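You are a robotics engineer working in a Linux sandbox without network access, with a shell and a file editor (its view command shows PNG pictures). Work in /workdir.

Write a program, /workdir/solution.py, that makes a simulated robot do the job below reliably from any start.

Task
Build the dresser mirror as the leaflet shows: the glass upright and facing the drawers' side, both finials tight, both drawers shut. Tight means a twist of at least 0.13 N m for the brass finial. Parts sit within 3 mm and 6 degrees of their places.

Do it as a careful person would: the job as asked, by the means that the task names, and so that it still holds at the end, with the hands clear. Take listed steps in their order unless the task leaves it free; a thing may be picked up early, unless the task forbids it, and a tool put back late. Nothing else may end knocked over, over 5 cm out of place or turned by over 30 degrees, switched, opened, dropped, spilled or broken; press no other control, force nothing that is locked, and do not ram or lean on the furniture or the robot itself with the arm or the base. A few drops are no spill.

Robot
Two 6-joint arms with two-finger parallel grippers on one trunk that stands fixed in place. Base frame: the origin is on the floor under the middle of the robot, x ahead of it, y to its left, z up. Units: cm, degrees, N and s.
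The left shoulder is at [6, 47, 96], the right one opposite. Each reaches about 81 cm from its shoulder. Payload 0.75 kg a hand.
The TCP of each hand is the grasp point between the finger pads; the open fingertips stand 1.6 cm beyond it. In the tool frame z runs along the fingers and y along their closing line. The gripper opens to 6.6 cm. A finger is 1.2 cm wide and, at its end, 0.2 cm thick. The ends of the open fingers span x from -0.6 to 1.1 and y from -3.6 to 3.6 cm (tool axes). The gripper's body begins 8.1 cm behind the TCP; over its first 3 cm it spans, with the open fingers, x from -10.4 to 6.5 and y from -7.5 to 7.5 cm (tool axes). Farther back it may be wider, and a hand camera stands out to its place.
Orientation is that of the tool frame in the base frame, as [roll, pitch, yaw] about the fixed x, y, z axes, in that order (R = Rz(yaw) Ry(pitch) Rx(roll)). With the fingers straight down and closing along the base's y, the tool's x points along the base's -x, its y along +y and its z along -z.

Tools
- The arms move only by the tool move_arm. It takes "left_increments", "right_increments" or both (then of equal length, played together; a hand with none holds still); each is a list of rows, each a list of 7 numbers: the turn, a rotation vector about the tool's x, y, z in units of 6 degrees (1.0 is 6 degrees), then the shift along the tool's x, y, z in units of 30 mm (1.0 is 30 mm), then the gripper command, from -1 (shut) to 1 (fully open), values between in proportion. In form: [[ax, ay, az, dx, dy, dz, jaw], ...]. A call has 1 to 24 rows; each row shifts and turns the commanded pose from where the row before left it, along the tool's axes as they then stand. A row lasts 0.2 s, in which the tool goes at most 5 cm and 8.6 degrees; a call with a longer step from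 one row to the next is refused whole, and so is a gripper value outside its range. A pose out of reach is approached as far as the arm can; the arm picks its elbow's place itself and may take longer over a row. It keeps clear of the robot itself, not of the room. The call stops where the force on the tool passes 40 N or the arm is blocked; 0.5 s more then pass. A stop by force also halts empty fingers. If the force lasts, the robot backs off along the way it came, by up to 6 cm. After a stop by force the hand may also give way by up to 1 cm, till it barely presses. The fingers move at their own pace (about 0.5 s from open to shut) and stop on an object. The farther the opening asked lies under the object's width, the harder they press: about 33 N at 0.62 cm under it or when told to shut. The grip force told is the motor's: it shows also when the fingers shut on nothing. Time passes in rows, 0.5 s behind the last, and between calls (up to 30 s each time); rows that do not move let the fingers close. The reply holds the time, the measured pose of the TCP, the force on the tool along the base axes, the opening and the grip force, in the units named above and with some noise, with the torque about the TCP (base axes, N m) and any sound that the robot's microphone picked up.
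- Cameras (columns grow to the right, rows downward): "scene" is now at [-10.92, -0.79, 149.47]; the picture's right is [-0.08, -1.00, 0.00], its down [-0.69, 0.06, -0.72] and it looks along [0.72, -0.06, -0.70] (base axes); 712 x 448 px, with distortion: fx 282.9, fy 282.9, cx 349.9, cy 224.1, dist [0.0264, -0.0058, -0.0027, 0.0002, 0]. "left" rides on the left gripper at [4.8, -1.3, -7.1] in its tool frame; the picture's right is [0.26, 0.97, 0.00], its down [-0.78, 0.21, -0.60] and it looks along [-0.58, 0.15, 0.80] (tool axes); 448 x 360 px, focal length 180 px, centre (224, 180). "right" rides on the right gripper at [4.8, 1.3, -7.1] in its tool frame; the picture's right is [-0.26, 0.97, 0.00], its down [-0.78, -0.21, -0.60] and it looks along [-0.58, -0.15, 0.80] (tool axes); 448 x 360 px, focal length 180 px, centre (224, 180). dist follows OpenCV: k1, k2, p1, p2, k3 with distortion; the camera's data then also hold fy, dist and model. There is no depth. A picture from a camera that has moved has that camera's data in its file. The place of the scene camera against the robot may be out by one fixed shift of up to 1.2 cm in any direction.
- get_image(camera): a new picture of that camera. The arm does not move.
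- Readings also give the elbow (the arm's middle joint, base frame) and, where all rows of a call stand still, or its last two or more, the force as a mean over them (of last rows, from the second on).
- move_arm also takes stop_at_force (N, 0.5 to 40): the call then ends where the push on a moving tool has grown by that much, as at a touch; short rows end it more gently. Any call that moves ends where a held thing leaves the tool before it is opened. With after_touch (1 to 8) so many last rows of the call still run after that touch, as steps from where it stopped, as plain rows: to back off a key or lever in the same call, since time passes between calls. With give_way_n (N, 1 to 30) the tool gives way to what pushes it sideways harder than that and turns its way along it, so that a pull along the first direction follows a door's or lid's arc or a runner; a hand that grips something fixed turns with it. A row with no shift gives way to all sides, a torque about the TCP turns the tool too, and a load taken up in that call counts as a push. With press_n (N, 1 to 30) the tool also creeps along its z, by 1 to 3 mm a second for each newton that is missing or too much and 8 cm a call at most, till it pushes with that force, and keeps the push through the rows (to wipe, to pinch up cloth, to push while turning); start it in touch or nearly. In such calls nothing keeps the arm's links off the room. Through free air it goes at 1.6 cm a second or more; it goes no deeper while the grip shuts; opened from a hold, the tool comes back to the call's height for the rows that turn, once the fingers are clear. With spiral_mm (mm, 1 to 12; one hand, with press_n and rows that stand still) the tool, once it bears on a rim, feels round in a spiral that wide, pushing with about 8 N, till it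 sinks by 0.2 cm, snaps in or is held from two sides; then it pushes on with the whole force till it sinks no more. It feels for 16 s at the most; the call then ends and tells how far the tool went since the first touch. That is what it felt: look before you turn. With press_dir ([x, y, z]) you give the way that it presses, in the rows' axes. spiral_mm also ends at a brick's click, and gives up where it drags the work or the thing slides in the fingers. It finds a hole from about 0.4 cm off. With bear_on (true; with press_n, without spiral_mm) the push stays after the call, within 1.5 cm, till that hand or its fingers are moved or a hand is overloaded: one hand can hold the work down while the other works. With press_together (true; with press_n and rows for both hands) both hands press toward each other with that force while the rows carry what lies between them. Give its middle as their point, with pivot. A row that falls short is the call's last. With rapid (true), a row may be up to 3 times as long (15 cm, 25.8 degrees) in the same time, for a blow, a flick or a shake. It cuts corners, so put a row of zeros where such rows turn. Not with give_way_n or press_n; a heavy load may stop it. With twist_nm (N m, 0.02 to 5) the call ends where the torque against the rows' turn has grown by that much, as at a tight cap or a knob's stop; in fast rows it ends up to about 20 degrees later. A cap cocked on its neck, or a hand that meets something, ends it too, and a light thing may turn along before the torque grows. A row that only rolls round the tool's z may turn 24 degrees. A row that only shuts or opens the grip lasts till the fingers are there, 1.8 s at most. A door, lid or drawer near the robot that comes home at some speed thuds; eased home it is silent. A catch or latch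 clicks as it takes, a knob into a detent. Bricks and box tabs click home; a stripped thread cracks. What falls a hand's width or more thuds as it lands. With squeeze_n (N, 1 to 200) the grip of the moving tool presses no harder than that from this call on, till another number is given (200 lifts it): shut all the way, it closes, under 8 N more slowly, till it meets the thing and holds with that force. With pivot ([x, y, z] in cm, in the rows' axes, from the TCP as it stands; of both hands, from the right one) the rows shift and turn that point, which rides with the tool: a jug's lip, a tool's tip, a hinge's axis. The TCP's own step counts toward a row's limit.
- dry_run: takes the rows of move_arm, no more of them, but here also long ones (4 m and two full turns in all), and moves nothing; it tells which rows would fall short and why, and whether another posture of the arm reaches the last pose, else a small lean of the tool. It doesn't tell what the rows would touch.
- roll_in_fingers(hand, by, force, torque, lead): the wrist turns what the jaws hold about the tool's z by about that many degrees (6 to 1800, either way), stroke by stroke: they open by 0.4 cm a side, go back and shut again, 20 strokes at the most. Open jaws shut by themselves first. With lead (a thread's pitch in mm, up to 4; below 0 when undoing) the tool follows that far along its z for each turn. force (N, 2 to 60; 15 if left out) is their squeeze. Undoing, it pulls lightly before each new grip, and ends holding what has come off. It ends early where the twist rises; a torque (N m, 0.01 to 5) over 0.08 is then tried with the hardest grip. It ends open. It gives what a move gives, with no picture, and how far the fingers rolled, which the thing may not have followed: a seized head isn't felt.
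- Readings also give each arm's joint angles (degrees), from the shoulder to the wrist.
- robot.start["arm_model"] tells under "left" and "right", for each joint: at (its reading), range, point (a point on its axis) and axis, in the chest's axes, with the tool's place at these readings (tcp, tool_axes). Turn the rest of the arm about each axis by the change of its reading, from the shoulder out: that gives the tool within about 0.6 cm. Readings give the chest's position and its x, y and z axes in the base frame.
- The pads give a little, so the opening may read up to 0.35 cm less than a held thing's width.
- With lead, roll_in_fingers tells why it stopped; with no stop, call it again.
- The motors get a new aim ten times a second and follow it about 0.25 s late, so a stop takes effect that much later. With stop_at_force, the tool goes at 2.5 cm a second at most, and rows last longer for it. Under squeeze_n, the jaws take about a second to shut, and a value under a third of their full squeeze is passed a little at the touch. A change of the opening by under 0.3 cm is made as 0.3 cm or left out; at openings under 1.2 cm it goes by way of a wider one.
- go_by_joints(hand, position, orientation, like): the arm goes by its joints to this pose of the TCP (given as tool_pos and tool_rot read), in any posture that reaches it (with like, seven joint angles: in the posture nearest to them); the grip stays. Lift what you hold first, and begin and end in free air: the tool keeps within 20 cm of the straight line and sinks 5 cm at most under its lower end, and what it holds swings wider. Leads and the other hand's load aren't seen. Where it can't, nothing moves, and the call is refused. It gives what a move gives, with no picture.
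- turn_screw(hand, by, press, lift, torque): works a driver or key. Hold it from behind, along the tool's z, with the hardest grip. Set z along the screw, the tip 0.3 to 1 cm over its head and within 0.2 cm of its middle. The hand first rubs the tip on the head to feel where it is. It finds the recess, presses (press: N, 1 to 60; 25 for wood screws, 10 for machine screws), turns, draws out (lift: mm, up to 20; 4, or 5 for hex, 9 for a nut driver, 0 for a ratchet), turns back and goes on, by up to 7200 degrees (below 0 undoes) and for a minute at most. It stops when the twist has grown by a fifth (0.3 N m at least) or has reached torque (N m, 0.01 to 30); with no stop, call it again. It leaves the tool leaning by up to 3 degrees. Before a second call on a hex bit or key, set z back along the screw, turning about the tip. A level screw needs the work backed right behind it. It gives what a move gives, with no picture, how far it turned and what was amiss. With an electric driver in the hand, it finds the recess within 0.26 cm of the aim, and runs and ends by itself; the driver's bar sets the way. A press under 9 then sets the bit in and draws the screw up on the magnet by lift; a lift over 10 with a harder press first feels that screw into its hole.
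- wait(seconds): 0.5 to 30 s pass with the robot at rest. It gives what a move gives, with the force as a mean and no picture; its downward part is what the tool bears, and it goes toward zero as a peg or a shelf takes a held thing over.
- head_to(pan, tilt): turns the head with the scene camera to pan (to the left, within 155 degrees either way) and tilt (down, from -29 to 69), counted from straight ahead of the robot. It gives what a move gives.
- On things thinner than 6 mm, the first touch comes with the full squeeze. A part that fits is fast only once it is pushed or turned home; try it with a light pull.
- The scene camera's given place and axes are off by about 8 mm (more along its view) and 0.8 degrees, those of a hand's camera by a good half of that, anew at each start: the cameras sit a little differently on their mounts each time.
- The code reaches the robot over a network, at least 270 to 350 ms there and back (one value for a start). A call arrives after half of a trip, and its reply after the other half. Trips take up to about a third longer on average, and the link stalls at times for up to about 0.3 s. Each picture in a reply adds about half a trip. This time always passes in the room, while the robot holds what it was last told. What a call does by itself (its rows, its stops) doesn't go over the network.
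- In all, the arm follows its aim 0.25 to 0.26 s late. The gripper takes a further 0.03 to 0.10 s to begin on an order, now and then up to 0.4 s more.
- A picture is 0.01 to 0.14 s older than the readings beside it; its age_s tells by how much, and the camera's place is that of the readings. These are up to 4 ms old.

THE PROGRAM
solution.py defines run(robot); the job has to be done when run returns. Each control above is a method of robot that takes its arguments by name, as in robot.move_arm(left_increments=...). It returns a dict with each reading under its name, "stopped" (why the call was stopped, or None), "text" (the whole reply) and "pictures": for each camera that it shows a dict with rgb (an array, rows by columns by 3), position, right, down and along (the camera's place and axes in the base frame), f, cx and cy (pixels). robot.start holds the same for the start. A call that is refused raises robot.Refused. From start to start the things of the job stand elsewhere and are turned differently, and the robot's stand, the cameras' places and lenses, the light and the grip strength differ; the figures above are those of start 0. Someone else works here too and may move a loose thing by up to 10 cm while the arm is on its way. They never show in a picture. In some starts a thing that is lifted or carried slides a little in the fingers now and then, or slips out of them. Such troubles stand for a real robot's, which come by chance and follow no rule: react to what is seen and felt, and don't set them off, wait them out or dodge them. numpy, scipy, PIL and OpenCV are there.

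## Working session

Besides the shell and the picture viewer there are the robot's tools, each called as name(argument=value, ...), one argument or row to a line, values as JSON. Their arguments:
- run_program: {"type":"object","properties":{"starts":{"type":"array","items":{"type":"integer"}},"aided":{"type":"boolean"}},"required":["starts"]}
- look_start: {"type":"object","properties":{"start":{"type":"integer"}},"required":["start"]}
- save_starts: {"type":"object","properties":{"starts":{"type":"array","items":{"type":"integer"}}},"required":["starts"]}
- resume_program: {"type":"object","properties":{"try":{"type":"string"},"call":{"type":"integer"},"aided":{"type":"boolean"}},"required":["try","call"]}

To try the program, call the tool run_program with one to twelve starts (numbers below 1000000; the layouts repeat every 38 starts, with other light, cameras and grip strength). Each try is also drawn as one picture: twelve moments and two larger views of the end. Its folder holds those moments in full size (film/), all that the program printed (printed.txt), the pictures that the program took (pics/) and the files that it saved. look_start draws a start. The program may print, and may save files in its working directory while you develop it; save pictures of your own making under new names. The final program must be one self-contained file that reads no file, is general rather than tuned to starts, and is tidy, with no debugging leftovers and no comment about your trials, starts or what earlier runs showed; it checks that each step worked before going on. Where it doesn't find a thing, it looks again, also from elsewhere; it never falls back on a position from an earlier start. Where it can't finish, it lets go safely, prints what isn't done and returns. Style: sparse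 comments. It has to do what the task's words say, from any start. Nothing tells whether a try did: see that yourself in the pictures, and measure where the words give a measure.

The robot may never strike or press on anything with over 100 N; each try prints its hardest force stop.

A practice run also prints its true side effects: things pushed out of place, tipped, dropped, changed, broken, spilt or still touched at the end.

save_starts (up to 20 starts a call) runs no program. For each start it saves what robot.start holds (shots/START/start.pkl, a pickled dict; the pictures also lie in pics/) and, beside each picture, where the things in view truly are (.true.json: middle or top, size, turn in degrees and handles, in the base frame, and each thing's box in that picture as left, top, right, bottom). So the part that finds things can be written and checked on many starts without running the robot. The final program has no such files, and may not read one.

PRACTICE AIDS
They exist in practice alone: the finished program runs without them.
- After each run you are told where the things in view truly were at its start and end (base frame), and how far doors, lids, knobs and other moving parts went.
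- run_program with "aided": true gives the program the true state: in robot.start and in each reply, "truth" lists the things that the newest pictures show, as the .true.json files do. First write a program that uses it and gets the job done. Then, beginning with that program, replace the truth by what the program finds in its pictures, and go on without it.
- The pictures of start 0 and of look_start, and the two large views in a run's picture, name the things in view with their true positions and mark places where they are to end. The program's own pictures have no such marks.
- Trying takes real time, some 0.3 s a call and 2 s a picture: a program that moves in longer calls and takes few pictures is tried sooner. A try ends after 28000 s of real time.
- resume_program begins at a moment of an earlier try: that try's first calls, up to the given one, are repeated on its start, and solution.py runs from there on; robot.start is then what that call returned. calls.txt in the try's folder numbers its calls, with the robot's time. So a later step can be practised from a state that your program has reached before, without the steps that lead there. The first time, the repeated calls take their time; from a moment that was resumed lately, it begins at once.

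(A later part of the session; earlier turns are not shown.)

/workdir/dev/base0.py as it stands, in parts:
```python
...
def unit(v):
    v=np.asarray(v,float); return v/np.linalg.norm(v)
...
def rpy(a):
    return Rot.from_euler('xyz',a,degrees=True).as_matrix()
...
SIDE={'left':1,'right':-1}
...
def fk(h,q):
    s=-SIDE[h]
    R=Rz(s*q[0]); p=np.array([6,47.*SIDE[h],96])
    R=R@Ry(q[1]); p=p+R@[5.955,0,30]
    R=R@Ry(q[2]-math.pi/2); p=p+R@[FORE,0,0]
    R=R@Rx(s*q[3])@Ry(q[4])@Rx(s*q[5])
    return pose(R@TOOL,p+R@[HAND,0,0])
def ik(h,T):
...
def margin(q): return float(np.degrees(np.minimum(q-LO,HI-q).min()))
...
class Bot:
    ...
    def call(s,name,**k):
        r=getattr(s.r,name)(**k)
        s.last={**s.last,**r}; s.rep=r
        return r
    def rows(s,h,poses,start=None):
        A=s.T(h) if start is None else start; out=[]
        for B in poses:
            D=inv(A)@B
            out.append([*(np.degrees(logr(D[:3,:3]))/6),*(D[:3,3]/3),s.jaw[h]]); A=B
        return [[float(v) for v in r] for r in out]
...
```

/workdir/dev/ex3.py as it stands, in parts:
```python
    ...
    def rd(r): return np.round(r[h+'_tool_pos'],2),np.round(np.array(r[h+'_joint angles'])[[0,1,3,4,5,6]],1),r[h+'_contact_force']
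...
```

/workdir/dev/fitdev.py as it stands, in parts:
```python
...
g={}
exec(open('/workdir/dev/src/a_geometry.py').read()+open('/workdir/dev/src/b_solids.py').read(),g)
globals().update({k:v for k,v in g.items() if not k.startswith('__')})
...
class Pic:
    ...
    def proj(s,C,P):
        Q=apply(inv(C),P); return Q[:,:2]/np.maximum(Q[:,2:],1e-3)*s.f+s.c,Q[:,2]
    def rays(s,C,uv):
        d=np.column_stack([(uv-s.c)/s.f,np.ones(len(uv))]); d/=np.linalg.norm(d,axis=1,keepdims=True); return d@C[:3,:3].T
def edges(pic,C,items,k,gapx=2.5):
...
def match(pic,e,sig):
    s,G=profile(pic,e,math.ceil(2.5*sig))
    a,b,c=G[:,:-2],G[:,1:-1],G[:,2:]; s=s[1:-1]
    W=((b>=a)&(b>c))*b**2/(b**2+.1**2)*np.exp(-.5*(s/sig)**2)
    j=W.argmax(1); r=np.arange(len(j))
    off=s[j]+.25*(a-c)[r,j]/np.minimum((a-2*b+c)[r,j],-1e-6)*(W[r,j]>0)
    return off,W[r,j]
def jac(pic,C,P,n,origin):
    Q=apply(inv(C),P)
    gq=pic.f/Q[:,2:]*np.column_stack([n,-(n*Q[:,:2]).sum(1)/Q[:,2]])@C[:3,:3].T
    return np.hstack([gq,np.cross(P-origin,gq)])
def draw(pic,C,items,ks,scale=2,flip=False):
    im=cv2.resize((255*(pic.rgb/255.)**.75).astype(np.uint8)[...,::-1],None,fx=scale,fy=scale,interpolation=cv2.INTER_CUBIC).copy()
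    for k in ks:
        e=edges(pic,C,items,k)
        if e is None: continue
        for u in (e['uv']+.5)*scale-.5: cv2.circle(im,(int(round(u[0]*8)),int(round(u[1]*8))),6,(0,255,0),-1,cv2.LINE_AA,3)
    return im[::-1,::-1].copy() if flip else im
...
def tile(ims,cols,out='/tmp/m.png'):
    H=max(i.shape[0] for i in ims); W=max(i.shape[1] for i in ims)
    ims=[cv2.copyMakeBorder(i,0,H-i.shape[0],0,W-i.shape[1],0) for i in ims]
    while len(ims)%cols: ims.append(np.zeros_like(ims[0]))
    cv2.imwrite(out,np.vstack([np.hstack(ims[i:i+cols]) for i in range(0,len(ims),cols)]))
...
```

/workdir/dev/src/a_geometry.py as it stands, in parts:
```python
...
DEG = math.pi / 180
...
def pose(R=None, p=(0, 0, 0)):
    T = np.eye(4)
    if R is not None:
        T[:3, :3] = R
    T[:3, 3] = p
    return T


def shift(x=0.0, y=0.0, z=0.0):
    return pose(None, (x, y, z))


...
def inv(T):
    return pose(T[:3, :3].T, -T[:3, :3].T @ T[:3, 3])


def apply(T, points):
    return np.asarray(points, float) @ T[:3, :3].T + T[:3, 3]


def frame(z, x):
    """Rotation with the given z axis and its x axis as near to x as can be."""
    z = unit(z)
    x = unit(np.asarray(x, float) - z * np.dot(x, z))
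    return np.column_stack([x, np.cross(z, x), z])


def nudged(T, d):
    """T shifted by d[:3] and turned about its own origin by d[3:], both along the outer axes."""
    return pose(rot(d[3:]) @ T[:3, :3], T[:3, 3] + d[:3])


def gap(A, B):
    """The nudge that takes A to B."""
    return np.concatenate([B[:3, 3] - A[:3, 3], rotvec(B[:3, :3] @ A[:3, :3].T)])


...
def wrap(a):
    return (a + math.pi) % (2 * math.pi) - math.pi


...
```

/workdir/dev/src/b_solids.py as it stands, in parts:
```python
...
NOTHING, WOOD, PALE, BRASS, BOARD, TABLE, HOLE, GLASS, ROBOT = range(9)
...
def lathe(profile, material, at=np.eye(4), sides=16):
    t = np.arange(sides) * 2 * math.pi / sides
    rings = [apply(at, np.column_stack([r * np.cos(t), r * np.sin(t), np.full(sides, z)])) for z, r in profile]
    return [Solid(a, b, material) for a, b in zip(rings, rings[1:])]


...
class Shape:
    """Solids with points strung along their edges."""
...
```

View /tmp/m.png

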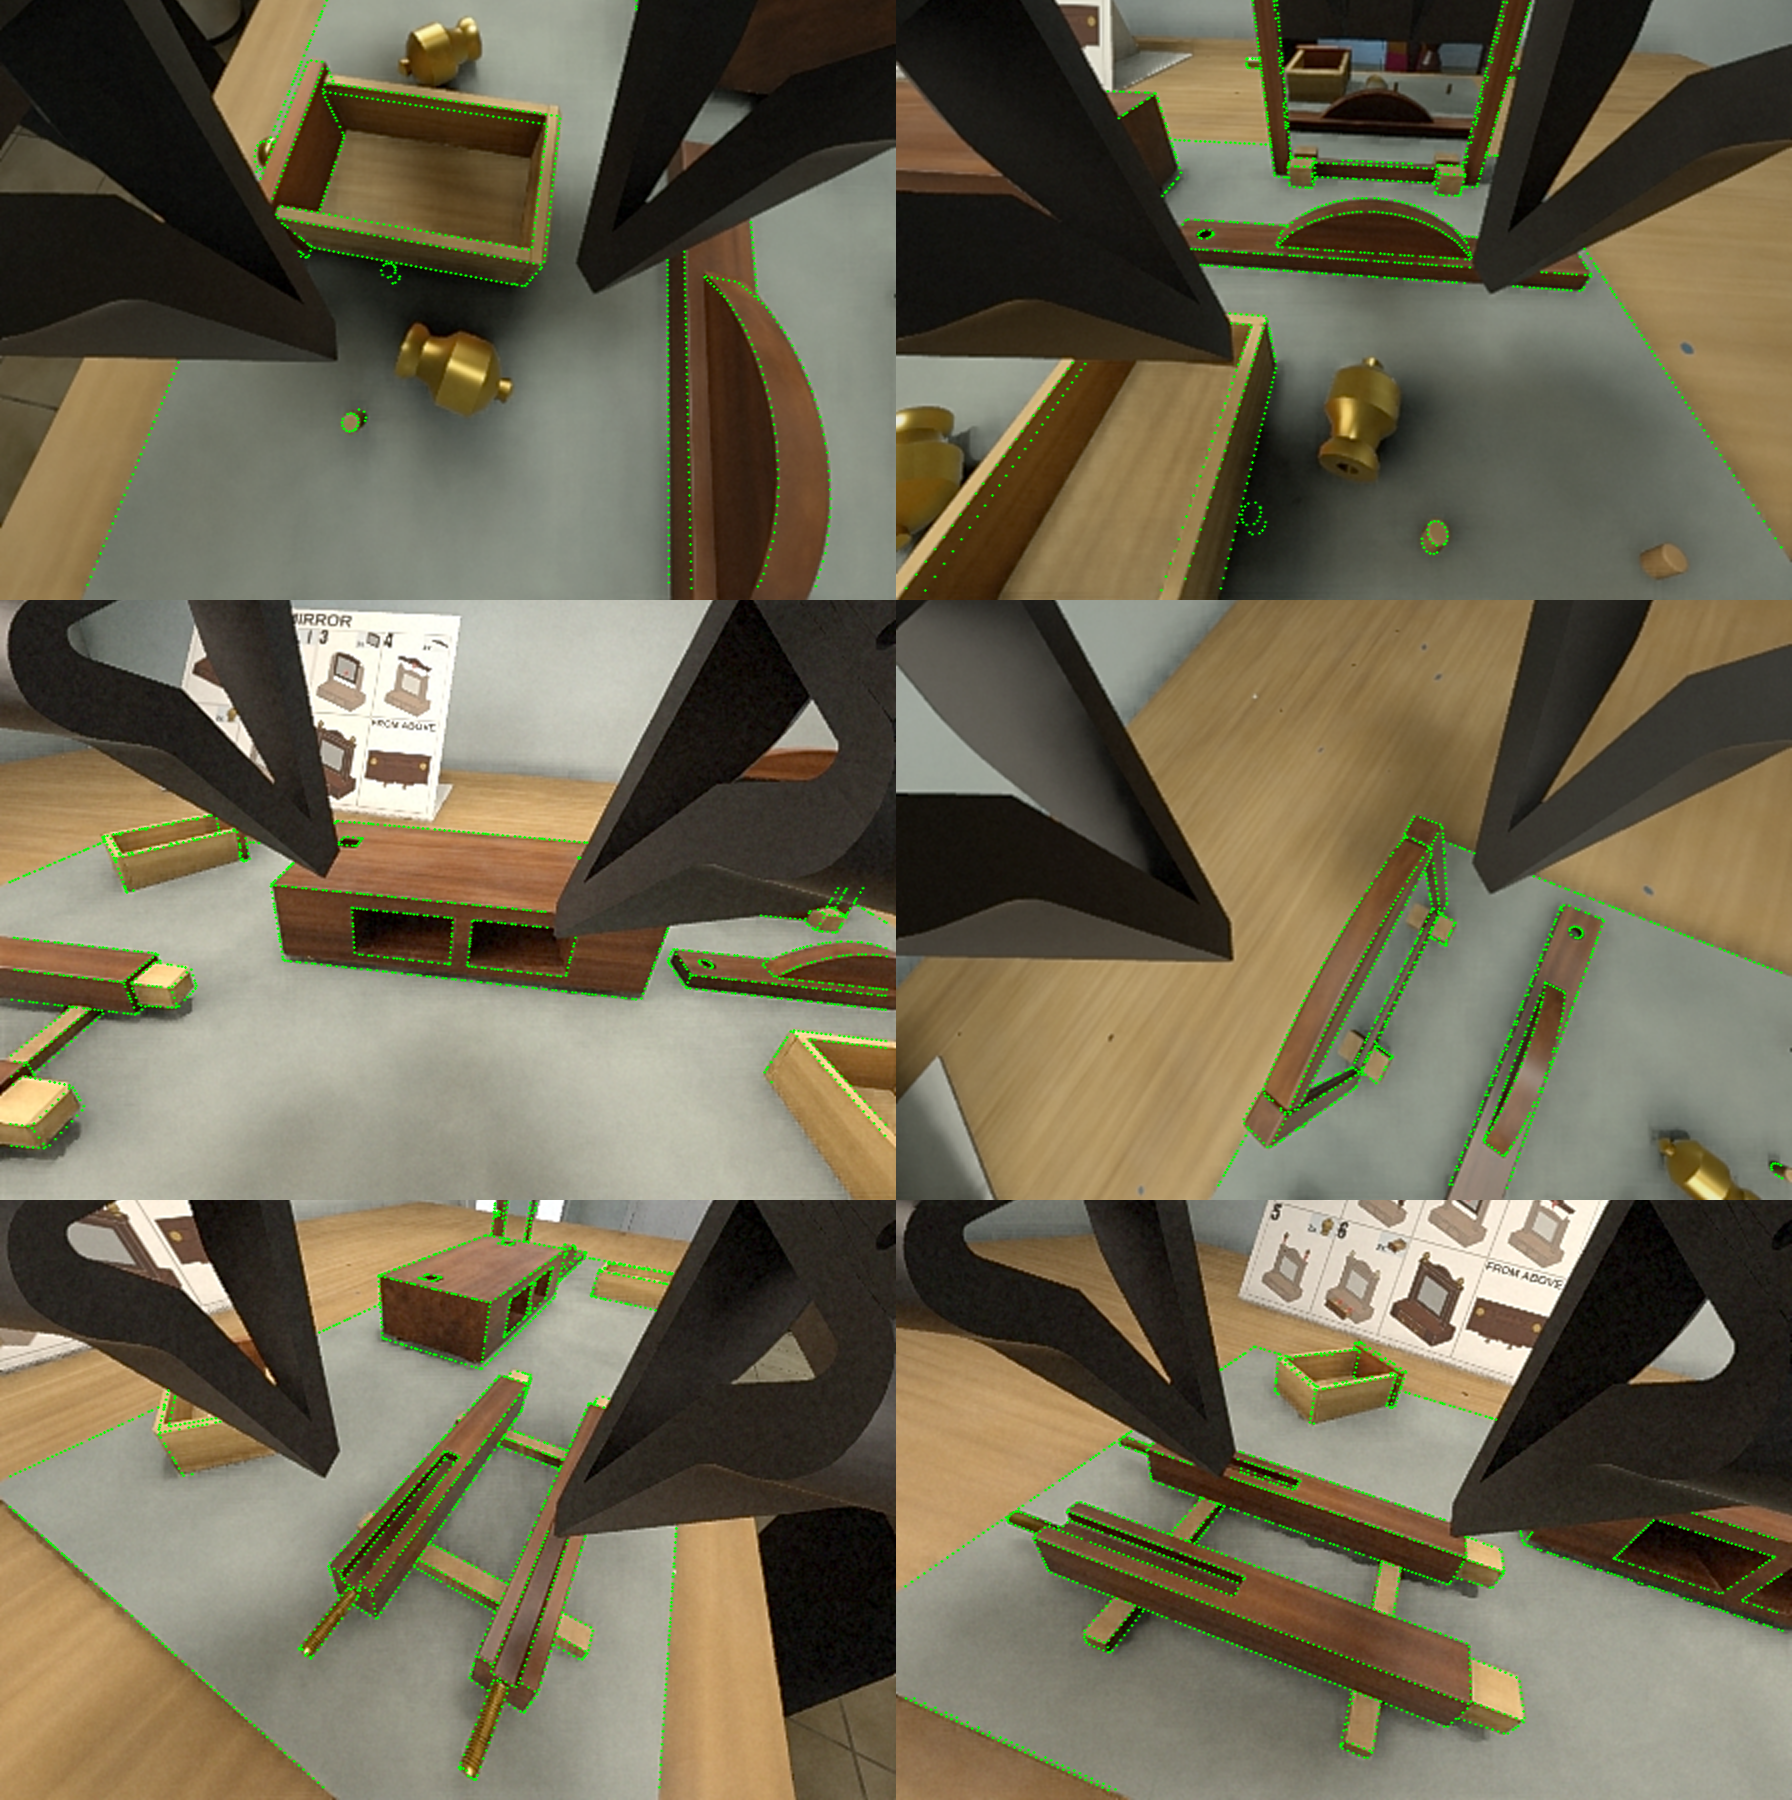

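```bash
cd /workdir/dev; cat > /tmp/f6.py <<'E'
import sys; sys.path.insert(0,'/workdir/dev')
from fitdev import *
from scipy.optimize import least_squares
objs,views=pickle.load(open('/tmp/ba2.pkl','rb'))
V={v['tag']:v for v in views}
P=dict(par.PAR)
names=['r0','z1','r1','z2','r2','z3','z4','z5','r5','z6','r6','r7','z8']
x=np.array([.85,.35,.85,.75,.55,1.65,2.5,3.15,.22,3.45,.33,.2,.1])
def fin(x):
    r0,z1,r1,z2,r2,z3,z4,z5,r5,z6,r6,r7,z8=x
    return Shape(lathe([(0,r0),(z1,r1),(z2,r2),(z3,1.2),(z4,1.2),(z5,r5),(z6,r6),(3.7,r7)],BRASS,sides=32)+lathe([(-.005,.28),(.01,.28)],HOLE),spacing=10)
def bp(v,u,z):
    r=v['pic'].rays(v['C'],np.array([u],float))[0]; o=v['C'][:3,3]; return o+r*(z-o[2])/r[2]
v=V['23fin10']
a=bp(v,(447-408/2,359-(350+120)/2),76.1); b=bp(v,(447-512/2,359-(392+120)/2),76.1)
print(a,b)
T=pose(frame(b-a,Z),(a+b)/2)@shift(z=-1.85)
tags=['23fin10','23fin11','23fin12']
def fin2(x):
    s=fin(x); return Shape(s.solids,spacing=.0937)
for sig in (4,3,2,1.5,1,1,.7,.7,.7,.7):
    S=fin2(x); H=0;bb=0
    dS=[]
    for j in range(len(x)):
        y=x.copy(); y[j]+=1e-6; q=fin2(y).points; dS.append((q-S.points)/1e-6 if q.shape==S.points.shape else 0*S.points)
    for t in tags:
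        v=V[t]; e=edges(v['pic'],v['C'],[(S,T)],0,1.)
        off,W=match(v['pic'],e,sig); W=W/(1+(off/sig*1.5)**2)*np.where((e['m']==0).any(1),1,.2)
        J=jac(v['pic'],v['C'],e['P'],e['n'],T[:3,3])
        A=np.hstack([J,np.column_stack([(J[:,:3]*(d[e['i']]@T[:3,:3].T)).sum(1) for d in dS])])
        H=H+A.T@(A*W[:,None]); bb=bb+A.T@(W*off)
    d=np.linalg.solve(H+np.diag([1]*3+[100]*3+[100 if sig<2 else 1e6]*len(x)),bb)
    T=nudged(T,d[:6]); x+=d[6:]
print(dict(zip(names,x.round(2))),T)
ims=[]
for t in tags:
    v=V[t]; u=v['pic'].proj(v['C'],apply(T,[[0,0,1.85]]))[0][0].astype(int)
    im=draw(v['pic'],v['C'],[(fin2(x),T)],[0],7); ims.append(im[(u[1]-40)*7:(u[1]+40)*7,(u[0]-40)*7:(u[0]+40)*7])
tile(ims,3)
E
python3 /tmp/f6.py
cat > /tmp/e1.py <<'E'
import sys; sys.path.insert(0,'/workdir/dev')
from fitdev import *
objs,views=pickle.load(open('/tmp/ba2.pkl','rb'))
for key in sorted({(v['s'],v['h']) for v in views}):
  print(key)
  for v in views:
    if (v['s'],v['h'])!=key: continue
    h=v['h']; rd=v['rd']; Tr=pose(base0.rpy(rd[h+'_tool_rot']),rd[h+'_tool_pos']); Tt=v['C']@inv(v['mount'])
    q=np.radians(np.array(rd[h+'_joint angles'])[[0,1,3,4,5,6]])
    qt=min(base0.ik(h,Tt),key=lambda a:np.abs(wrap(a-q)).sum()) if base0.ik(h,Tt) else q
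    d=gap(Tr,Tt); R=Tr[:3,:3]
    print(f"{v['tag']:8s}",'q',np.degrees(q).round().astype(int),'base',d[:3].round(1),(d[3:]/DEG).round(1),'tool',(d[:3]@R).round(1),(d[3:]@R/DEG).round(1),'dq',np.degrees(wrap(qt-q)).round(1))
E
python3 /tmp/e1.py
```

```text
[ 34.31 -19.5   76.1 ] [ 37.87 -20.13  76.1 ]
{'r0': np.float64(0.91), 'z1': np.float64(0.36), 'r1': np.float64(0.9), 'z2': np.float64(0.78), 'r2': np.float64(0.63), 'z3': np.float64(1.53), 'z4': np.float64(2.65), 'z5': np.float64(3.24), 'r5': np.float64(0.27), 'z6': np.float64(3.54), 'r6': np.float64(0.34), 'r7': np.float64(0.1), 'z8': np.float64(0.1)} [[  0.01  -0.2    0.98  34.2 ]
 [  0.08  -0.98  -0.2  -19.44]
 [  1.     0.08   0.01  76.03]
 [  0.     0.     0.     1.  ]]
(23, 'left')
23up0    q [ 32  21  98   0  80 -14] base [-0.3 -0.1  0.1] [-3.7  2.7  2.2] tool [ 0.1 -0.3 -0. ] [ 5.  -0.9 -0.6] dq [-2.  -0.2  0.3  4.5  0.3 -2. ]
23up1    q [ 16   4 133  15  37 -75] base [0.2 0.2 0. ] [-2.8  0.9  3.1] tool [ 0.1  0.3 -0. ] [ 0.7 -2.5 -3.4] dq [-2.2  0.2  0.1  4.8  0.3 -2.5]
23up2    q [ 44  23 104  -9  62  88] base [-0.4  0.2 -0.2] [-2.6  2.9  2.7] tool [0.2 0.3 0.2] [-0.1  4.3 -2. ] dq [-1.9 -0.1  0.5  4.4 -0.3 -1.8]
23up3    q [ 45   0 138 -28  25  67] base [-0.1  0.8 -0.3] [-1.5  2.3  3.3] tool [0.2 0.8 0.1] [ 0.1  1.9 -3.8] dq [-2.2 -0.2  0.5  5.2 -0.2 -2.8]
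23up4    q [ 26  -6 149 -10  13  42] base [ 0.1  0.8 -0.2] [-2.1  1.2  3.5] tool [-0.2  0.8  0.1] [ 0.4  0.7 -4.1] dq [-2.8  0.   0.2  8.2 -0.2 -6.2]
23dl0    q [18 43 66  2 77  2] base [0.  0.3 0.1] [-5.5  1.5  1.4] tool [ 0.   0.3 -0.1] [ 5.8 -0.  -0.7] dq [-2.5 -0.2  0.6  5.7 -0.3 -3. ]
23dl1    q [ 18  18 118   4  12  29] base [ 0.4  1.2 -0.1] [-2.8  1.   3. ] tool [-0.6  1.1  0.1] [ 0.7  0.5 -4.1] dq [-2.5  0.2  0.1 10.7  0.1 -8.5]
23dl2    q [   5   30   96   36   49 -105] base [0.5 0.4 0.4] [-3.3 -0.7  2.7] tool [ 0.2  0.6 -0.4] [-1.8 -3.  -2.4] dq [-1.6 -0.1  0.7  4.8 -0.6 -2.3]
23pl0    q [42 38 58  2 83 -2] base [-0.   0.2  0.1] [-3.1  3.4  0.5] tool [ 0.1  0.1 -0.1] [ 4.6  0.3 -0.6] dq [-1.9  0.1 -0.2  4.5  0.7 -1.7]
23pl2    q [ 60  20 106 -41  38  48] base [ 0.2  1.1 -0.6] [-0.8  3.1  2.7] tool [0.9 0.8 0.5] [ 1.2  2.6 -3. ] dq [-1.9 -0.3  0.7  4.5 -0.4 -2. ]
23pl3    q [ 69  26  93 -39  53  79] base [ 0.1  1.  -0.7] [-0.4  3.7  2.4] tool [0.5 1.  0.6] [-0.3  3.8 -2.3] dq [-1.7 -0.3  0.7  4.4 -0.2 -1.7]
(23, 'right')
23pl4    q [ 66  35  81 -34  48  48] base [ 0.  -0.1 -0.1] [0.2 0.5 1.1] tool [ 0.1 -0.   0.1] [-0.9  0.1 -0.7] dq [-0.4 -0.3  0.7  0.9 -1.1 -1.5]
23pl5    q [43 51 41 12 81 17] base [-0.  0. -0.] [1.  0.1 1.1] tool [0. 0. 0.] [-1.  -0.  -1.1] dq [-0.3 -0.4  1.   1.1 -0.9 -1.5]
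23dr0    q [46 37 76  8 82  9] base [-0.1  0.2 -0.1] [1.1 0.6 0.6] tool [-0.   0.2  0.1] [-1.  -0.  -0.9] dq [-0.1 -0.1  0.3  1.  -0.4 -1.2]
23dr1    q [ 65  24 105 -30  51  48] base [-0.1  0.1 -0.1] [0.2 0.8 0.6] tool [0.  0.2 0.1] [-0.7  0.3 -0.6] dq [-0.2  0.  -0.   0.9 -0.4 -1.3]
23dr2    q [ 36  20 115  43  40 -83] base [ 0. -0.  0.] [ 0.8 -0.   0.5] tool [ 0. -0. -0.] [-0.3 -0.7 -0.6] dq [-0.4  0.1  0.2  1.4  0.2 -2. ]
23fin01  q [ 69  32  91 -17  56  50] base [-0.1 -0.1 -0.2] [0.5 0.8 0.8] tool [ 0.2 -0.   0.1] [-1.   0.4 -0.7] dq [-0.3 -0.3  0.7  1.1 -1.  -1.5]
23fin02  q [ 62  24 106   4  34 -59] base [-0.1  0.  -0.1] [0.2 0.4 0.8] tool [-0.   0.1  0.1] [-0.4 -0.5 -0.7] dq [-0.2  0.1  0.1  1.3 -0.1 -2. ]
23fin10  q [ 51  34  93 -15  66 -56] base [-0.1 -0.  -0.2] [0.4 1.1 0.8] tool [-0.1  0.1  0.2] [-0.5 -0.7 -1.1] dq [-0.2  0.1  0.1  0.9 -0.2 -1.6]
23fin11  q [ 47  20 113 -17  39  41] base [-0.1 -0.  -0.1] [0.5 0.4 0.5] tool [0.1 0.  0.1] [-0.7  0.2 -0.4] dq [-0.3  0.   0.4  0.9 -0.7 -1.4]
23fin12  q [ 37  19 115  16  36 -84] base [-0.  -0.  -0.1] [0.5 0.3 0.9] tool [0.  0.1 0.1] [-0.3 -0.6 -0.7] dq [-0.4  0.1  0.1  1.4  0.1 -2.2]
23rail0  q [35 34 74  1 78 10] base [-0.1  0.  -0.1] [1.1 0.3 1.1] tool [0.1 0.  0.1] [-1.  -0.2 -1.3] dq [-0.3 -0.3  0.9  1.  -0.9 -1.7]
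23rail1  q [ 49  18 111 -38  40  50] base [-0.1 -0.1 -0.1] [0.2 0.7 1. ] tool [ 0.1 -0.   0.1] [-0.9  0.3 -0.8] dq [-0.5 -0.1  0.3  1.1 -0.9 -1.9]
23rail2  q [ 28  18 112   3  35 -65] base [ 0.  -0.  -0.2] [0.4 0.2 0.8] tool [0.1 0.  0.2] [-0.3 -0.6 -0.6] dq [-0.4  0.2  0.   1.3 -0.3 -2.1]
23mir0   q [ 50  14 111 -54  43  62] base [ 0.  -0.1 -0.2] [-0.3  0.8  0.7] tool [ 0.2 -0.1  0.2] [-0.5  0.5 -0.8] dq [-0.5  0.   0.1  0.9 -0.7 -1.7]
23mir1   q [24 25 75 13 66 64] base [-0.   0.1 -0.1] [ 0.6 -0.5  0.9] tool [0.  0.  0.1] [-0.7  0.3 -0.9] dq [-0.1 -0.3  0.8  0.6 -1.  -1.4]
23mir2   q [  4  19 101  50  54 -87] base [ 0.1 -0.2 -0. ] [ 0.6 -0.8  0.5] tool [ 0.1 -0.1 -0.1] [-0.1 -0.8 -0.8] dq [-0.5  0.1  0.3  1.3  0.1 -2. ]
23mir3   q [ 41  22 102 -40  35  54] base [-0.  -0.1 -0.3] [-0.1  0.1  0.6] tool [0.2 0.  0.2] [-0.3  0.1 -0.6] dq [-0.2  0.2  0.4 -0.1 -0.8 -0.5]
(33, 'left')
33up0    q [17 25 99  2 76 -8] base [-0.   0.1  0.1] [-0.2  0.2 -4. ] tool [ 0.1  0.1 -0.1] [-1.   0.4  3.8] dq [ 0.4  0.  -0.1 -1.   0.2 -3.2]
33up1    q [  6  26 105   2  67 -10] base [0.  0.2 0. ] [-0.1 -0.  -3.9] tool [ 0.1  0.2 -0. ] [-1.1  0.2  3.7] dq [ 0.2 -0.1  0.1 -1.2 -0.1 -3.1]
33up2    q [ 29  32  94   0  72 -15] base [ 0.1 -0.   0. ] [-0.2  0.3 -4.1] tool [-0.1  0.1 -0.1] [-1.   0.4  4. ] dq [ 0.4  0.2 -0.4 -1.   0.3 -3.2]
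33up3    q [-13  30 109  30  69 -89] base [-0.3  0.1 -0.2] [ 0.2 -1.3 -3.9] tool [ 0.3 -0.1  0.2] [0.1 1.7 3.7] dq [ 0.5  0.   0.  -1.4 -0.1 -2.9]
33up4    q [ 19  -3 152  17   2  16] base [-0.  -0.3  0.1] [ 1.7 -0.9 -4.1] tool [ 0.1 -0.3 -0. ] [ 0.5 -0.   4.5] dq [  0.3  -0.1   0.1   9.2  -0.2 -13.4]
33pl0    q [36 41 57  7 78 49] base [ 0.1 -0.2  0. ] [ 0.6 -1.1 -3.6] tool [-0.  -0.2  0. ] [-0.5 -0.7  3.7] dq [ 0.4  0.4 -0.7 -0.9  0.1 -3. ]
33pl1    q [23 47 58 17 81 54] base [-0.1 -0.2 -0.1] [ 0.4 -1.1 -3.3] tool [ 0.1 -0.1  0.2] [-0.7 -0.9  3.3] dq [ 0.7  0.2 -0.4 -1.1 -0.1 -2.5]
33pl2    q [29 35 85 15 44 55] base [-0.2  0.2 -0. ] [-0.  -3.3 -4.9] tool [ 0.1  0.3 -0.1] [ 1.8 -0.8  5.5] dq [-0.1 -1.3  3.   1.1 -3.6 -6.6]
33dr0    q [45 36 83 20 64 61] base [-0.2 -0.1  0. ] [-0.6 -1.3 -3.9] tool [0.2 0.  0. ] [-0.1 -0.7  4.1] dq [ 0.5 -0.3  0.4 -0.7 -0.5 -3.3]
33dr1    q [ 44  27 106  36  39 -78] base [-0.3  0.2 -0. ] [-0.  -1.7 -4.6] tool [ 0.2 -0.3 -0. ] [0.5 0.4 4.9] dq [ 0.  -0.2  0.4 -0.3  0.4 -4.7]
(33, 'right')
33fin1   q [ 51  28 108 -42  37  57] base [-0.5 -0.1 -0.2] [0.1 1.1 1. ] tool [ 0.5  0.1 -0. ] [-1.   0.7 -0.9] dq [-0.1 -0.5  1.   1.4 -1.  -2. ]
33fin2   q [  28   30  106 -140  -42   83] base [-0.7 -0.3  0.2] [1.  0.7 1.1] tool [ 0.1  0.7 -0.3] [-1.1 -1.1 -0.7] dq [-0.5 -0.7  1.2  1.7 -1.1 -2.7]
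33rail0  q [  35   27   99 -170  -36  -99] base [-0.7 -0.5 -0. ] [0.1 1.4 1.1] tool [ 0.  -0.8 -0.2] [ 1.1  1.2 -0.7] dq [-0.6 -0.6  1.   1.9 -1.1 -2.7]
33mir0   q [  48   27   93  132  -42 -118] base [-0.3 -1.  -0.2] [-1.8  1.9 -0.1] tool [ 0.7 -0.9 -0. ] [ 0.8  2.3 -1.1] dq [-0.6 -0.6  0.6  2.4 -1.3 -3.3]
33mir1   q [ 40  27  83 157 -43  17] base [-0.5 -0.7 -0.2] [-1.4  1.3  0.5] tool [-0.9  0.2 -0.2] [ 0.1 -1.7 -1. ] dq [-0.3 -0.6  0.9  0.9 -1.2 -1.7]
33mir2   q [ 12  33  82  42  55 -94] base [ 0.2 -0.4  0.2] [ 0.8 -1.7  0.1] tool [ 0.2 -0.3 -0.4] [ 1.2 -1.  -1. ] dq [-0.7 -0.5  1.   1.8 -1.1 -2.9]
```

View /tmp/m.png

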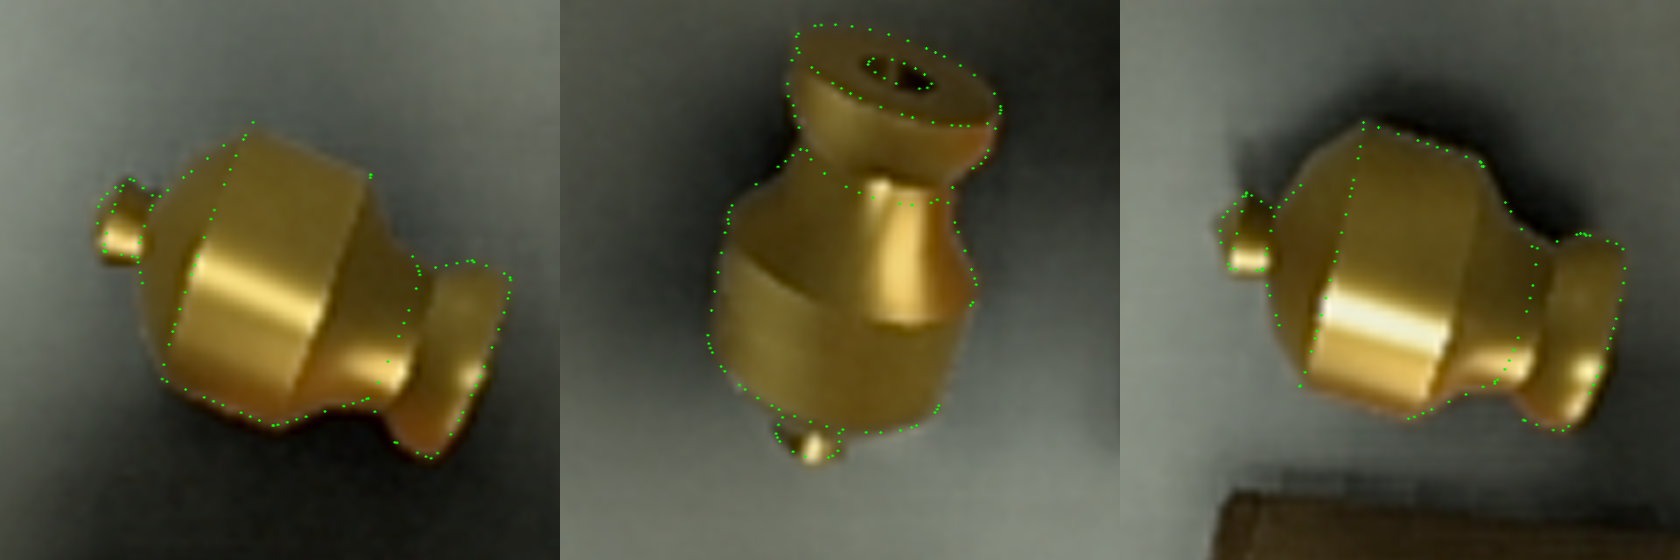

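```bash
cd /workdir/dev; cat ex3.py | head -60; cat > ex4.py <<'E'
def run(robot):
    b=Bot(robot); rng=np.random.default_rng(1); log=[]
    Tc={h:b.T(h) for h in SIDE}
    qc={h:b.q(h) for h in SIDE}
    def move(qs,n,pad=0):
        k={}
        for h in SIDE:
            poses=[fk(h,qc[h]+(qs[h]-qc[h])*min(1,i/n)) for i in range(1,n+1+pad)]
            k[h+'_increments']=b.rows(h,poses,fk(h,qc[h])); qc[h]=qs[h]
        for i in range(0,n+pad,24):
            r=b.call('move_arm',**{a:v[i:i+24] for a,v in k.items()})
            if r['stopped']: print(r['stopped'])
        log.append(dict(qc=dict(qc),q={h:b.q(h) for h in SIDE},T={h:b.T(h) for h in SIDE},n=n,pad=pad,t=r['clock'],F={h:r[h+'_contact_force'] for h in SIDE},M={h:r[h+'_moment'] for h in SIDE},text=r['text']))
    log.append(dict(qc=dict(qc),q=dict(qc),T=dict(Tc),n=0,pad=0,t=0))
    for rep in range(10):
        qs={}
        for h in SIDE:
            while True:
                s=SIDE[h]
                p=np.array([rng.uniform(32,52),s*rng.uniform(20,34),rng.uniform(96,106)])
                z=unit([rng.uniform(-.2,.8),-s*rng.uniform(-.3,.8),-1]); a=rng.uniform(-3,3)
                sol=ik(h,pose(frame(z,[math.cos(a),math.sin(a),0]),p))
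                if sol and margin(sol[0])>15 and sol[0][4]>.4 and sol[0][2]>.6 and abs(sol[0][3])<1.2 and abs(sol[0][5]-qc[h][5])<2: break
            qs[h]=sol[0]
        n=int(max(np.degrees(np.abs(qs[h]-qc[h]).sum())/6 for h in SIDE))+1
        move(qs,n)
        move(qs,1)
        for k in range(12):
            sd=[.3,.6,1.2,3][k%4]
            move({h:qc[h]+np.radians(np.clip(rng.normal(size=6),-1.5,1.5)*sd) for h in SIDE},int(rng.choice([1,2,5])) if sd<2 else 4,int(rng.choice([0,2])))
        pickle.dump(log,open('log.pkl','wb'))
E
cat base0.py ex4.py > ../solution.py
```

```text
def run(robot):
    b=Bot(robot)
    b.go('left',pose(rpy([180,0,180]),[36,40,108]))
    for tag,R,p in [('a',rpy([180,0,180]),[30,-6,106]),('b',rpy([180,0,90]),[30,-6,106]),('c',frame([0,1,0],[0,0,-1]),[34,0,112]),('d',rpy([180,0,270]),[30,-6,106])]:
        b.go('right',pose(R,p))
        T=b.T('right'); c=T[:3,3]-T[:3,2]*6
        V=b.view('left',c,[0.1,-1,-.05],27,pix=(224,90),low=90)
        b.go('left',V); b.snap('left','ext'+tag)
    b.go('left',pose(rpy([180,0,180]),[36,40,108]))
    b.go('right',pose(rpy([180,0,180]),[30,-40,108]))
    h='left'
    def rd(r): return np.round(r[h+'_tool_pos'],2),np.round(np.array(r[h+'_joint angles'])[[0,1,3,4,5,6]],1),r[h+'_contact_force']
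    T0=pose(rpy([180,0,180]),[42,15,95]); r=b.go(h,T0); print('target',T0[:3,3],np.degrees(ik(h,T0)[0]),*rd(r))
    for name,ax in (('z down',5),('x back',3),('y left',4)):
        print(name)
        for s in [1]*7+[-1]*9:
            row=[0.]*6+[1]; row[ax]=s*0.3/3
            r=b.call('move_arm',left_increments=[row]); print(s,*rd(r))
    r=b.call('wait',seconds=3); print(*rd(r))
    pickle.dump(b.log,open('log.pkl','wb'))
```

run_program(
  starts=[2,5,6],
)

```text
start 2: the program ran to its end; ended at 286 s after 147 calls; force stops 0; side effects: none; picture: runs/007_start2/film.png
truly, at the start (base frame, cm): mirror plinth middle [52.0, 5.0, 77.8], turned -90.0 degrees; mirror upright middle [36.5, 29.4, 76.8], turned -57.0 degrees; trinket drawer middle [58.9, 27.2, 76.7], turned -121.0 degrees; mirror upright middle [42.5, 29.4, 76.8], turned -57.0 degrees; trinket drawer middle [34.3, -2.2, 76.7], turned 60.0 degrees; framed mirror middle [58.5, -20.0, 82.0], turned -90.0 degrees; crest rail middle [47.9, -18.6, 76.7], turned 89.0 degrees; brass finial middle [31.9, -18.8, 76.1], turned 33.0 degrees; brass finial middle [32.4, -13.3, 76.1], turned -37.0 degrees; mirror project board middle [47.0, 5.0, 75.2], turned -90.0 degrees
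truly, at the end (base frame, cm): mirror plinth middle [52.0, 5.0, 77.8], turned -90.0 degrees; mirror upright middle [36.5, 29.4, 76.8], turned -57.0 degrees; trinket drawer middle [58.9, 27.2, 76.7], turned -121.0 degrees; mirror upright middle [42.5, 29.4, 76.8], turned -57.0 degrees; trinket drawer middle [34.3, -2.2, 76.7], turned 60.0 degrees; framed mirror middle [58.5, -20.0, 82.0], turned -90.0 degrees; crest rail middle [47.9, -18.6, 76.7], turned 89.0 degrees; brass finial middle [31.9, -18.8, 76.1], turned 33.0 degrees; brass finial middle [32.4, -13.3, 76.1], turned -37.0 degrees; mirror project board middle [47.0, 5.0, 75.2], turned -90.0 degrees

start 5: the program ran to its end; ended at 282 s after 147 calls; force stops 0; side effects: none; picture: runs/007_start5/film.png
truly, at the start (base frame, cm): mirror plinth middle [57.0, 10.0, 77.8], turned -90.0 degrees; mirror upright middle [41.5, 34.4, 76.8], turned -54.0 degrees; trinket drawer middle [62.0, 32.5, 76.7], turned 31.0 degrees; mirror upright middle [47.5, 34.4, 76.8], turned -54.0 degrees; trinket drawer middle [40.1, -5.2, 76.7], turned 74.0 degrees; framed mirror middle [63.5, -15.0, 82.0], turned -90.0 degrees; crest rail middle [57.2, -16.8, 76.7], turned 106.0 degrees; brass finial middle [37.0, 11.7, 76.1], turned 9.0 degrees; brass finial middle [37.3, -15.5, 76.1], turned -28.0 degrees; mirror project board middle [52.0, 10.0, 75.2], turned -90.0 degrees
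truly, at the end (base frame, cm): mirror plinth middle [57.0, 10.0, 77.8], turned -90.0 degrees; mirror upright middle [41.5, 34.4, 76.8], turned -54.0 degrees; trinket drawer middle [62.0, 32.5, 76.7], turned 31.0 degrees; mirror upright middle [47.5, 34.4, 76.8], turned -54.0 degrees; trinket drawer middle [40.1, -5.2, 76.7], turned 74.0 degrees; framed mirror middle [63.5, -15.0, 82.0], turned -90.0 degrees; crest rail middle [57.2, -16.8, 76.7], turned 106.0 degrees; brass finial middle [37.0, 11.7, 76.1], turned 9.0 degrees; brass finial middle [37.3, -15.5, 76.1], turned -28.0 degrees; mirror project board middle [52.0, 10.0, 75.2], turned -90.0 degrees

start 6: the program ran to its end; ended at 286 s after 147 calls; force stops 0; side effects: none; picture: runs/007_start6/film.png
truly, at the start (base frame, cm): mirror plinth middle [56.3, 5.2, 77.8], turned -93.0 degrees; mirror upright middle [42.2, 30.4, 76.8], turned -43.0 degrees; trinket drawer middle [58.5, 25.2, 76.7], turned -15.0 degrees; mirror upright middle [48.2, 30.1, 76.8], turned -43.0 degrees; trinket drawer middle [41.1, -12.5, 76.7], turned -93.0 degrees; framed mirror middle [61.4, -20.2, 82.0], turned -93.0 degrees; crest rail middle [52.4, -19.7, 76.7], turned -93.0 degrees; brass finial middle [46.3, -5.9, 76.1], turned -17.0 degrees; brass finial middle [57.1, -28.4, 76.1], turned 106.0 degrees; mirror project board middle [51.3, 5.4, 75.2], turned -93.0 degrees
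truly, at the end (base frame, cm): mirror plinth middle [56.3, 5.2, 77.8], turned -93.0 degrees; mirror upright middle [42.2, 30.4, 76.8], turned -43.0 degrees; trinket drawer middle [58.5, 25.2, 76.7], turned -15.0 degrees; mirror upright middle [48.2, 30.1, 76.8], turned -43.0 degrees; trinket drawer middle [41.1, -12.5, 76.7], turned -93.0 degrees; framed mirror middle [61.4, -20.2, 82.0], turned -93.0 degrees; crest rail middle [52.4, -19.7, 76.7], turned -93.0 degrees; brass finial middle [46.3, -5.9, 76.1], turned -17.0 degrees; brass finial middle [57.1, -28.4, 76.1], turned 106.0 degrees; mirror project board middle [51.3, 5.4, 75.2], turned -93.0 degrees
```

```bash
cd /workdir/dev; cat > /tmp/e2.py <<'E'
import sys; sys.path.insert(0,'/workdir/dev')
from base0 import *
import matplotlib
E
python3 -c "import matplotlib" ; cat > /tmp/e2.py <<'E'
import sys; sys.path.insert(0,'/workdir/dev')
from base0 import *
L=pickle.load(open('/workdir/runs/007_start2/log.pkl','rb'))
h='left'
print(L[3]['text'])
for a,b in list(zip(L,L[1:]))[:44]:
    q=ik(h,b['T'][h])[0]
    print(b['n'],b['pad'],'dqc',np.degrees(b['qc'][h]-a['qc'][h]).round(1),'err',np.degrees(q-b['qc'][h]).round(2),'chk',np.abs(np.degrees(q-b['q'][h])).max().round(2),b['F'][h], round(b['t']-a['t'],2))
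E
python3 /tmp/e2.py
```

```text
clock: 7.1
left_tool_pos: [36.18, 23.64, 103.11]
left_tool_rot: [-168.5, 6.5, 166.8]
left_contact_force: [5.1, -4.6, 2.7]
left_mean force: [6.66, -4.79, 3.41]
left_moment: [0.16, 0.16, -0.03]
left_grip_width: 6.6
left_finger_force: 0.1
left_joint angles: [33.2, -2.1, 0.0, 99.1, 9.0, 73.2, 17.5]
left_elbow: [10.0, 44.38, 126.21]
right_tool_pos: [51.12, -30.13, 101.8]
right_tool_rot: [-175.6, 6.0, 162.3]
right_contact_force: [-6.1, -3.6, -0.9]
right_mean force: [-7.58, -3.61, -2.5]
right_moment: [0.0, 0.22, -0.07]
right_grip_width: 6.6
right_finger_force: 0.1
right_joint angles: [23.5, 23.7, 0.0, 65.2, -7.2, 89.4, 41.4]
right_elbow: [22.08, -39.98, 121.09]
left joints allow a turn about the tool's z of: [190.0, -150.0]
right joints allow a turn about the tool's z of: [130.0, -210.0]
chest position: [-0.01, -0.01, 96.01]
chest axes: [[1.0, 0.0, 0.0], [0.0, 1.0, 0.0], [0.0, 0.0, 1.0]]
head pan, tilt: [13.1, 43.3]
20 0 dqc [-18.5 -19.7  23.    8.7 -15.1 -34.1] err [ 0.09  0.97 -0.52  0.    0.57  0.21] chk 0.12 [8.2, -5.6, 3.4] 4.7
1 0 dqc [0. 0. 0. 0. 0. 0.] err [ 0.05  0.94 -0.47  0.01  0.56  0.16] chk 0.07 [5.8, -5.9, 3.7] 1.0
1 2 dqc [-0.   0.4 -0.3 -0.1  0.4  0.2] err [-0.1   0.47 -0.08  0.26  0.07 -0.26] chk 0.06 [5.1, -4.6, 2.7] 1.4
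2 0 dqc [-0.  -0.6 -0.1  0.1  0.  -0.3] err [-0.12  0.87  0.05  0.14 -0.04 -0.02] chk 0.12 [5.5, -3.3, -0.7] 1.3
5 2 dqc [-1.3  1.1 -0.  -1.5 -0.4  0.1] err [-0.1  -0.24  0.09  0.43  0.09 -0.42] chk 0.1 [2.3, -2.1, 3.1] 2.2
4 0 dqc [-4.5  0.8  3.7 -0.9 -2.4  2.3] err [-0.06 -1.04 -0.17  0.46  0.26 -0.63] chk 0.13 [0.6, -1.3, 5.1] 1.6
1 2 dqc [ 0.1 -0.4 -0.4  0.3  0.2 -0.2] err [-0.24 -0.54  0.23  0.42 -0.01 -0.43] chk 0.09 [1.4, -1.3, 1.7] 1.5
1 2 dqc [ 0.6 -0.9 -0.1  0.  -0.9  0.2] err [-0.44  0.31  0.4   0.32 -0.19 -0.34] chk 0.09 [6.6, -3.5, 2.1] 1.4
1 0 dqc [-1.8  1.8 -0.1 -0.8  0.2 -0.2] err [-0.16 -0.86  0.46  0.7  -0.18 -0.24] chk 0.07 [-4.4, 1.3, -1.6] 1.0
4 2 dqc [ 4.5 -4.5 -4.5  1.9  4.5 -3. ] err [-0.45  0.53  0.83  0.31 -0.09 -0.08] chk 0.15 [2.1, -0.9, -1.5] 2.0
1 2 dqc [-0.1  0.1 -0.1 -0.3 -0.1 -0.3] err [-0.28  0.45  0.74  0.36  0.05 -0.  ] chk 0.12 [-0.7, 0.2, -4.7] 1.5
2 0 dqc [-0.3 -0.1  0.3  0.2 -0.7  0.5] err [-0.2   0.58  0.39  0.37  0.46 -0.47] chk 0.05 [1.3, -2.3, -2.2] 1.2
2 0 dqc [-1.8 -0.   1.1 -0.3 -0.8  0.3] err [-0.37  0.52 -0.22  0.7   0.35 -0.68] chk 0.08 [7.3, -4.6, 4.1] 1.2
4 0 dqc [ 0.3 -0.1  0.5 -4.5  2.5 -1.7] err [-0.46  0.61 -0.11  0.56 -0.28 -0.01] chk 0.08 [7.1, -3.9, 0.7] 1.7
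41 0 dqc [  1.4  21.9 -19.4   3.5  -6.4  65. ] err [-0.29 -0.56  0.43  0.36  0.68 -0.55] chk 0.06 [-9.9, 6.6, -3.0] 9.9
1 0 dqc [0. 0. 0. 0. 0. 0.] err [-0.28 -0.58  0.43  0.38  0.6  -0.55] chk 0.1 [-8.8, 4.6, -3.5] 1.0
5 2 dqc [ 0.4 -0.3  0.1 -0.2 -0.  -0.4] err [-0.2  -0.19  0.15  0.25  0.43  0.11] chk 0.14 [0.0, 1.3, 0.7] 2.2
1 2 dqc [-0.1 -0.7 -0.3 -0.1 -0.2  0. ] err [-0.13  0.54  0.41  0.45  0.22  0.03] chk 0.09 [2.6, -2.0, 0.5] 1.4
1 2 dqc [ 0.6 -1.4 -0.9  0.4  0.5 -0.5] err [-0.39  1.42  0.17  0.33  0.42  0.28] chk 0.16 [-1.9, 0.6, -6.9] 1.4
4 2 dqc [ 0.3 -0.5  0.6 -4.5  4.5 -1.8] err [-0.43  1.23 -0.33  0.58  0.1   0.09] chk 0.11 [6.1, -4.5, 0.0] 2.1
5 2 dqc [ 0.1 -0.2  0.2 -0.1 -0.3  0. ] err [-0.5   1.11 -0.24  0.59  0.29 -0.13] chk 0.07 [9.8, -5.5, 2.7] 2.2
5 2 dqc [-0.8  0.  -0.   0.5 -0.5 -0.4] err [-0.08  1.09 -0.12  0.43  0.53 -0.3 ] chk 0.06 [6.1, -4.3, 1.7] 2.2
5 2 dqc [-1.8  0.8  1.  -0.5 -0.3  0.6] err [-0.21  0.28 -0.13  0.6   0.43 -0.7 ] chk 0.11 [6.6, -5.0, 3.7] 2.2
4 2 dqc [ 3.   0.4  2.3  0.4  0.8 -2.3] err [-0.44 -0.22 -0.43  0.25  0.14  0.02] chk 0.17 [4.6, -2.6, 2.6] 2.1
1 2 dqc [ 0.  -0.1  0.4  0.   0.1  0.3] err [-0.43 -0.12 -0.26  0.51  0.1  -0.35] chk 0.1 [2.4, -0.8, -0.5] 1.4
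5 0 dqc [-0.  -0.9  0.8 -0.  -0.4 -0.5] err [-0.43  0.84 -0.21  0.57  0.17 -0.15] chk 0.05 [7.5, -4.5, 2.2] 1.8
5 2 dqc [ 1.4  0.   0.6 -1.6  0.8 -0. ] err [-0.51  0.74  0.24  0.6  -0.59 -0.38] chk 0.07 [8.5, -6.3, 1.0] 2.2
4 0 dqc [-1.5  0.6  1.8  0.2 -2.4 -1.7] err [-0.09  0.03 -0.23  0.33  0.28 -0.12] chk 0.1 [5.9, -4.4, 4.5] 1.6
26 0 dqc [ -3.2 -47.1  45.7   1.1 -31.1  16.7] err [-0.66  0.19 -0.39  1.2   0.61 -1.41] chk 0.24 [5.4, -3.7, 3.9] 6.9
1 0 dqc [0. 0. 0. 0. 0. 0.] err [-0.71  0.03 -0.21  1.4   0.38 -1.39] chk 0.27 [5.8, -3.6, 2.8] 1.0
1 2 dqc [ 0.4 -0.4 -0.4  0.2  0.3 -0.2] err [-0.94 -0.02  0.18  1.23  0.11 -1.33] chk 0.12 [4.5, -1.2, 0.1] 1.4
1 2 dqc [-0.1  0.7  0.3 -0.5  0.4  0.5] err [-0.86 -0.75 -0.08  1.67 -0.23 -1.77] chk 0.15 [3.2, -1.2, 3.0] 1.4
2 2 dqc [ 0.9 -1.6 -0.7 -0.6  1.8 -1.8] err [-1.03  0.07  0.62  1.55 -0.02 -1.16] chk 0.06 [2.4, -0.7, -5.1] 1.7
4 0 dqc [-3.6 -1.  -3.5  3.2  2.6 -2.2] err [-0.73  0.07  0.9   1.23 -0.01 -1.29] chk 0.17 [0.3, -1.5, -5.4] 1.6
1 2 dqc [-0.1  0.3 -0.2  0.1  0.1  0.4] err [-1.05 -0.37  0.87  1.59  0.13 -1.64] chk 0.26 [-0.8, -2.0, -4.7] 1.4
1 0 dqc [-0.7 -0.7 -0.3 -0.4  0.7  0.8] err [-0.61 -0.04  1.07  1.16 -0.22 -1.18] chk 0.14 [0.7, 0.0, -5.8] 1.0
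2 2 dqc [-0.3  0.  -0.6 -0.9 -0.2  0.2] err [-0.9  -0.12  0.89  1.5   0.06 -1.24] chk 0.22 [1.0, -0.4, -5.0] 1.7
4 2 dqc [-1.3  0.8  0.1 -0.7 -0.6  0.4] err [-0.96 -0.9   0.61  1.83  0.33 -1.53] chk 0.14 [-4.7, 0.9, -2.3] 2.0
5 2 dqc [ 0.   0.1  0.2 -0.2 -0.1  0.2] err [-0.93 -0.98  0.39  1.76  0.32 -1.43] chk 0.11 [-2.3, 1.1, 0.1] 2.2
2 0 dqc [-0.5 -0.7  0.1  0.7  0.2  0.1] err [-1.16 -0.27  0.35  1.82  0.15 -1.88] chk 0.08 [2.3, -1.7, -1.8] 1.3
1 2 dqc [-1.7 -1.3 -1.4  1.3 -1.1  0.8] err [-1.4  -0.26  1.08  2.25  0.43 -2.19] chk 0.16 [-0.5, -1.7, -4.4] 1.5
4 2 dqc [-0.5  2.4  0.8  2.2 -3.2  2.8] err [-0.98 -1.31  0.27  1.77  0.46 -1.71] chk 0.28 [-1.2, 0.3, 2.8] 2.0
57 0 dqc [ -17.8   58.5  -64.7   25.8   57.5 -113.1] err [-0.4  -0.58  0.89  0.28 -0.1  -0.08] chk 0.06 [-13.4, -0.3, -6.4] 13.8
1 0 dqc [0. 0. 0. 0. 0. 0.] err [-0.42 -0.53  0.77  0.29 -0.03 -0.07] chk 0.08 [-12.6, 0.7, -5.2] 1.1Traceback (most recent call last):
  File "<string>", line 1, in <module>
    import matplotlib
ModuleNotFoundError: No module named 'matplotlib'
```

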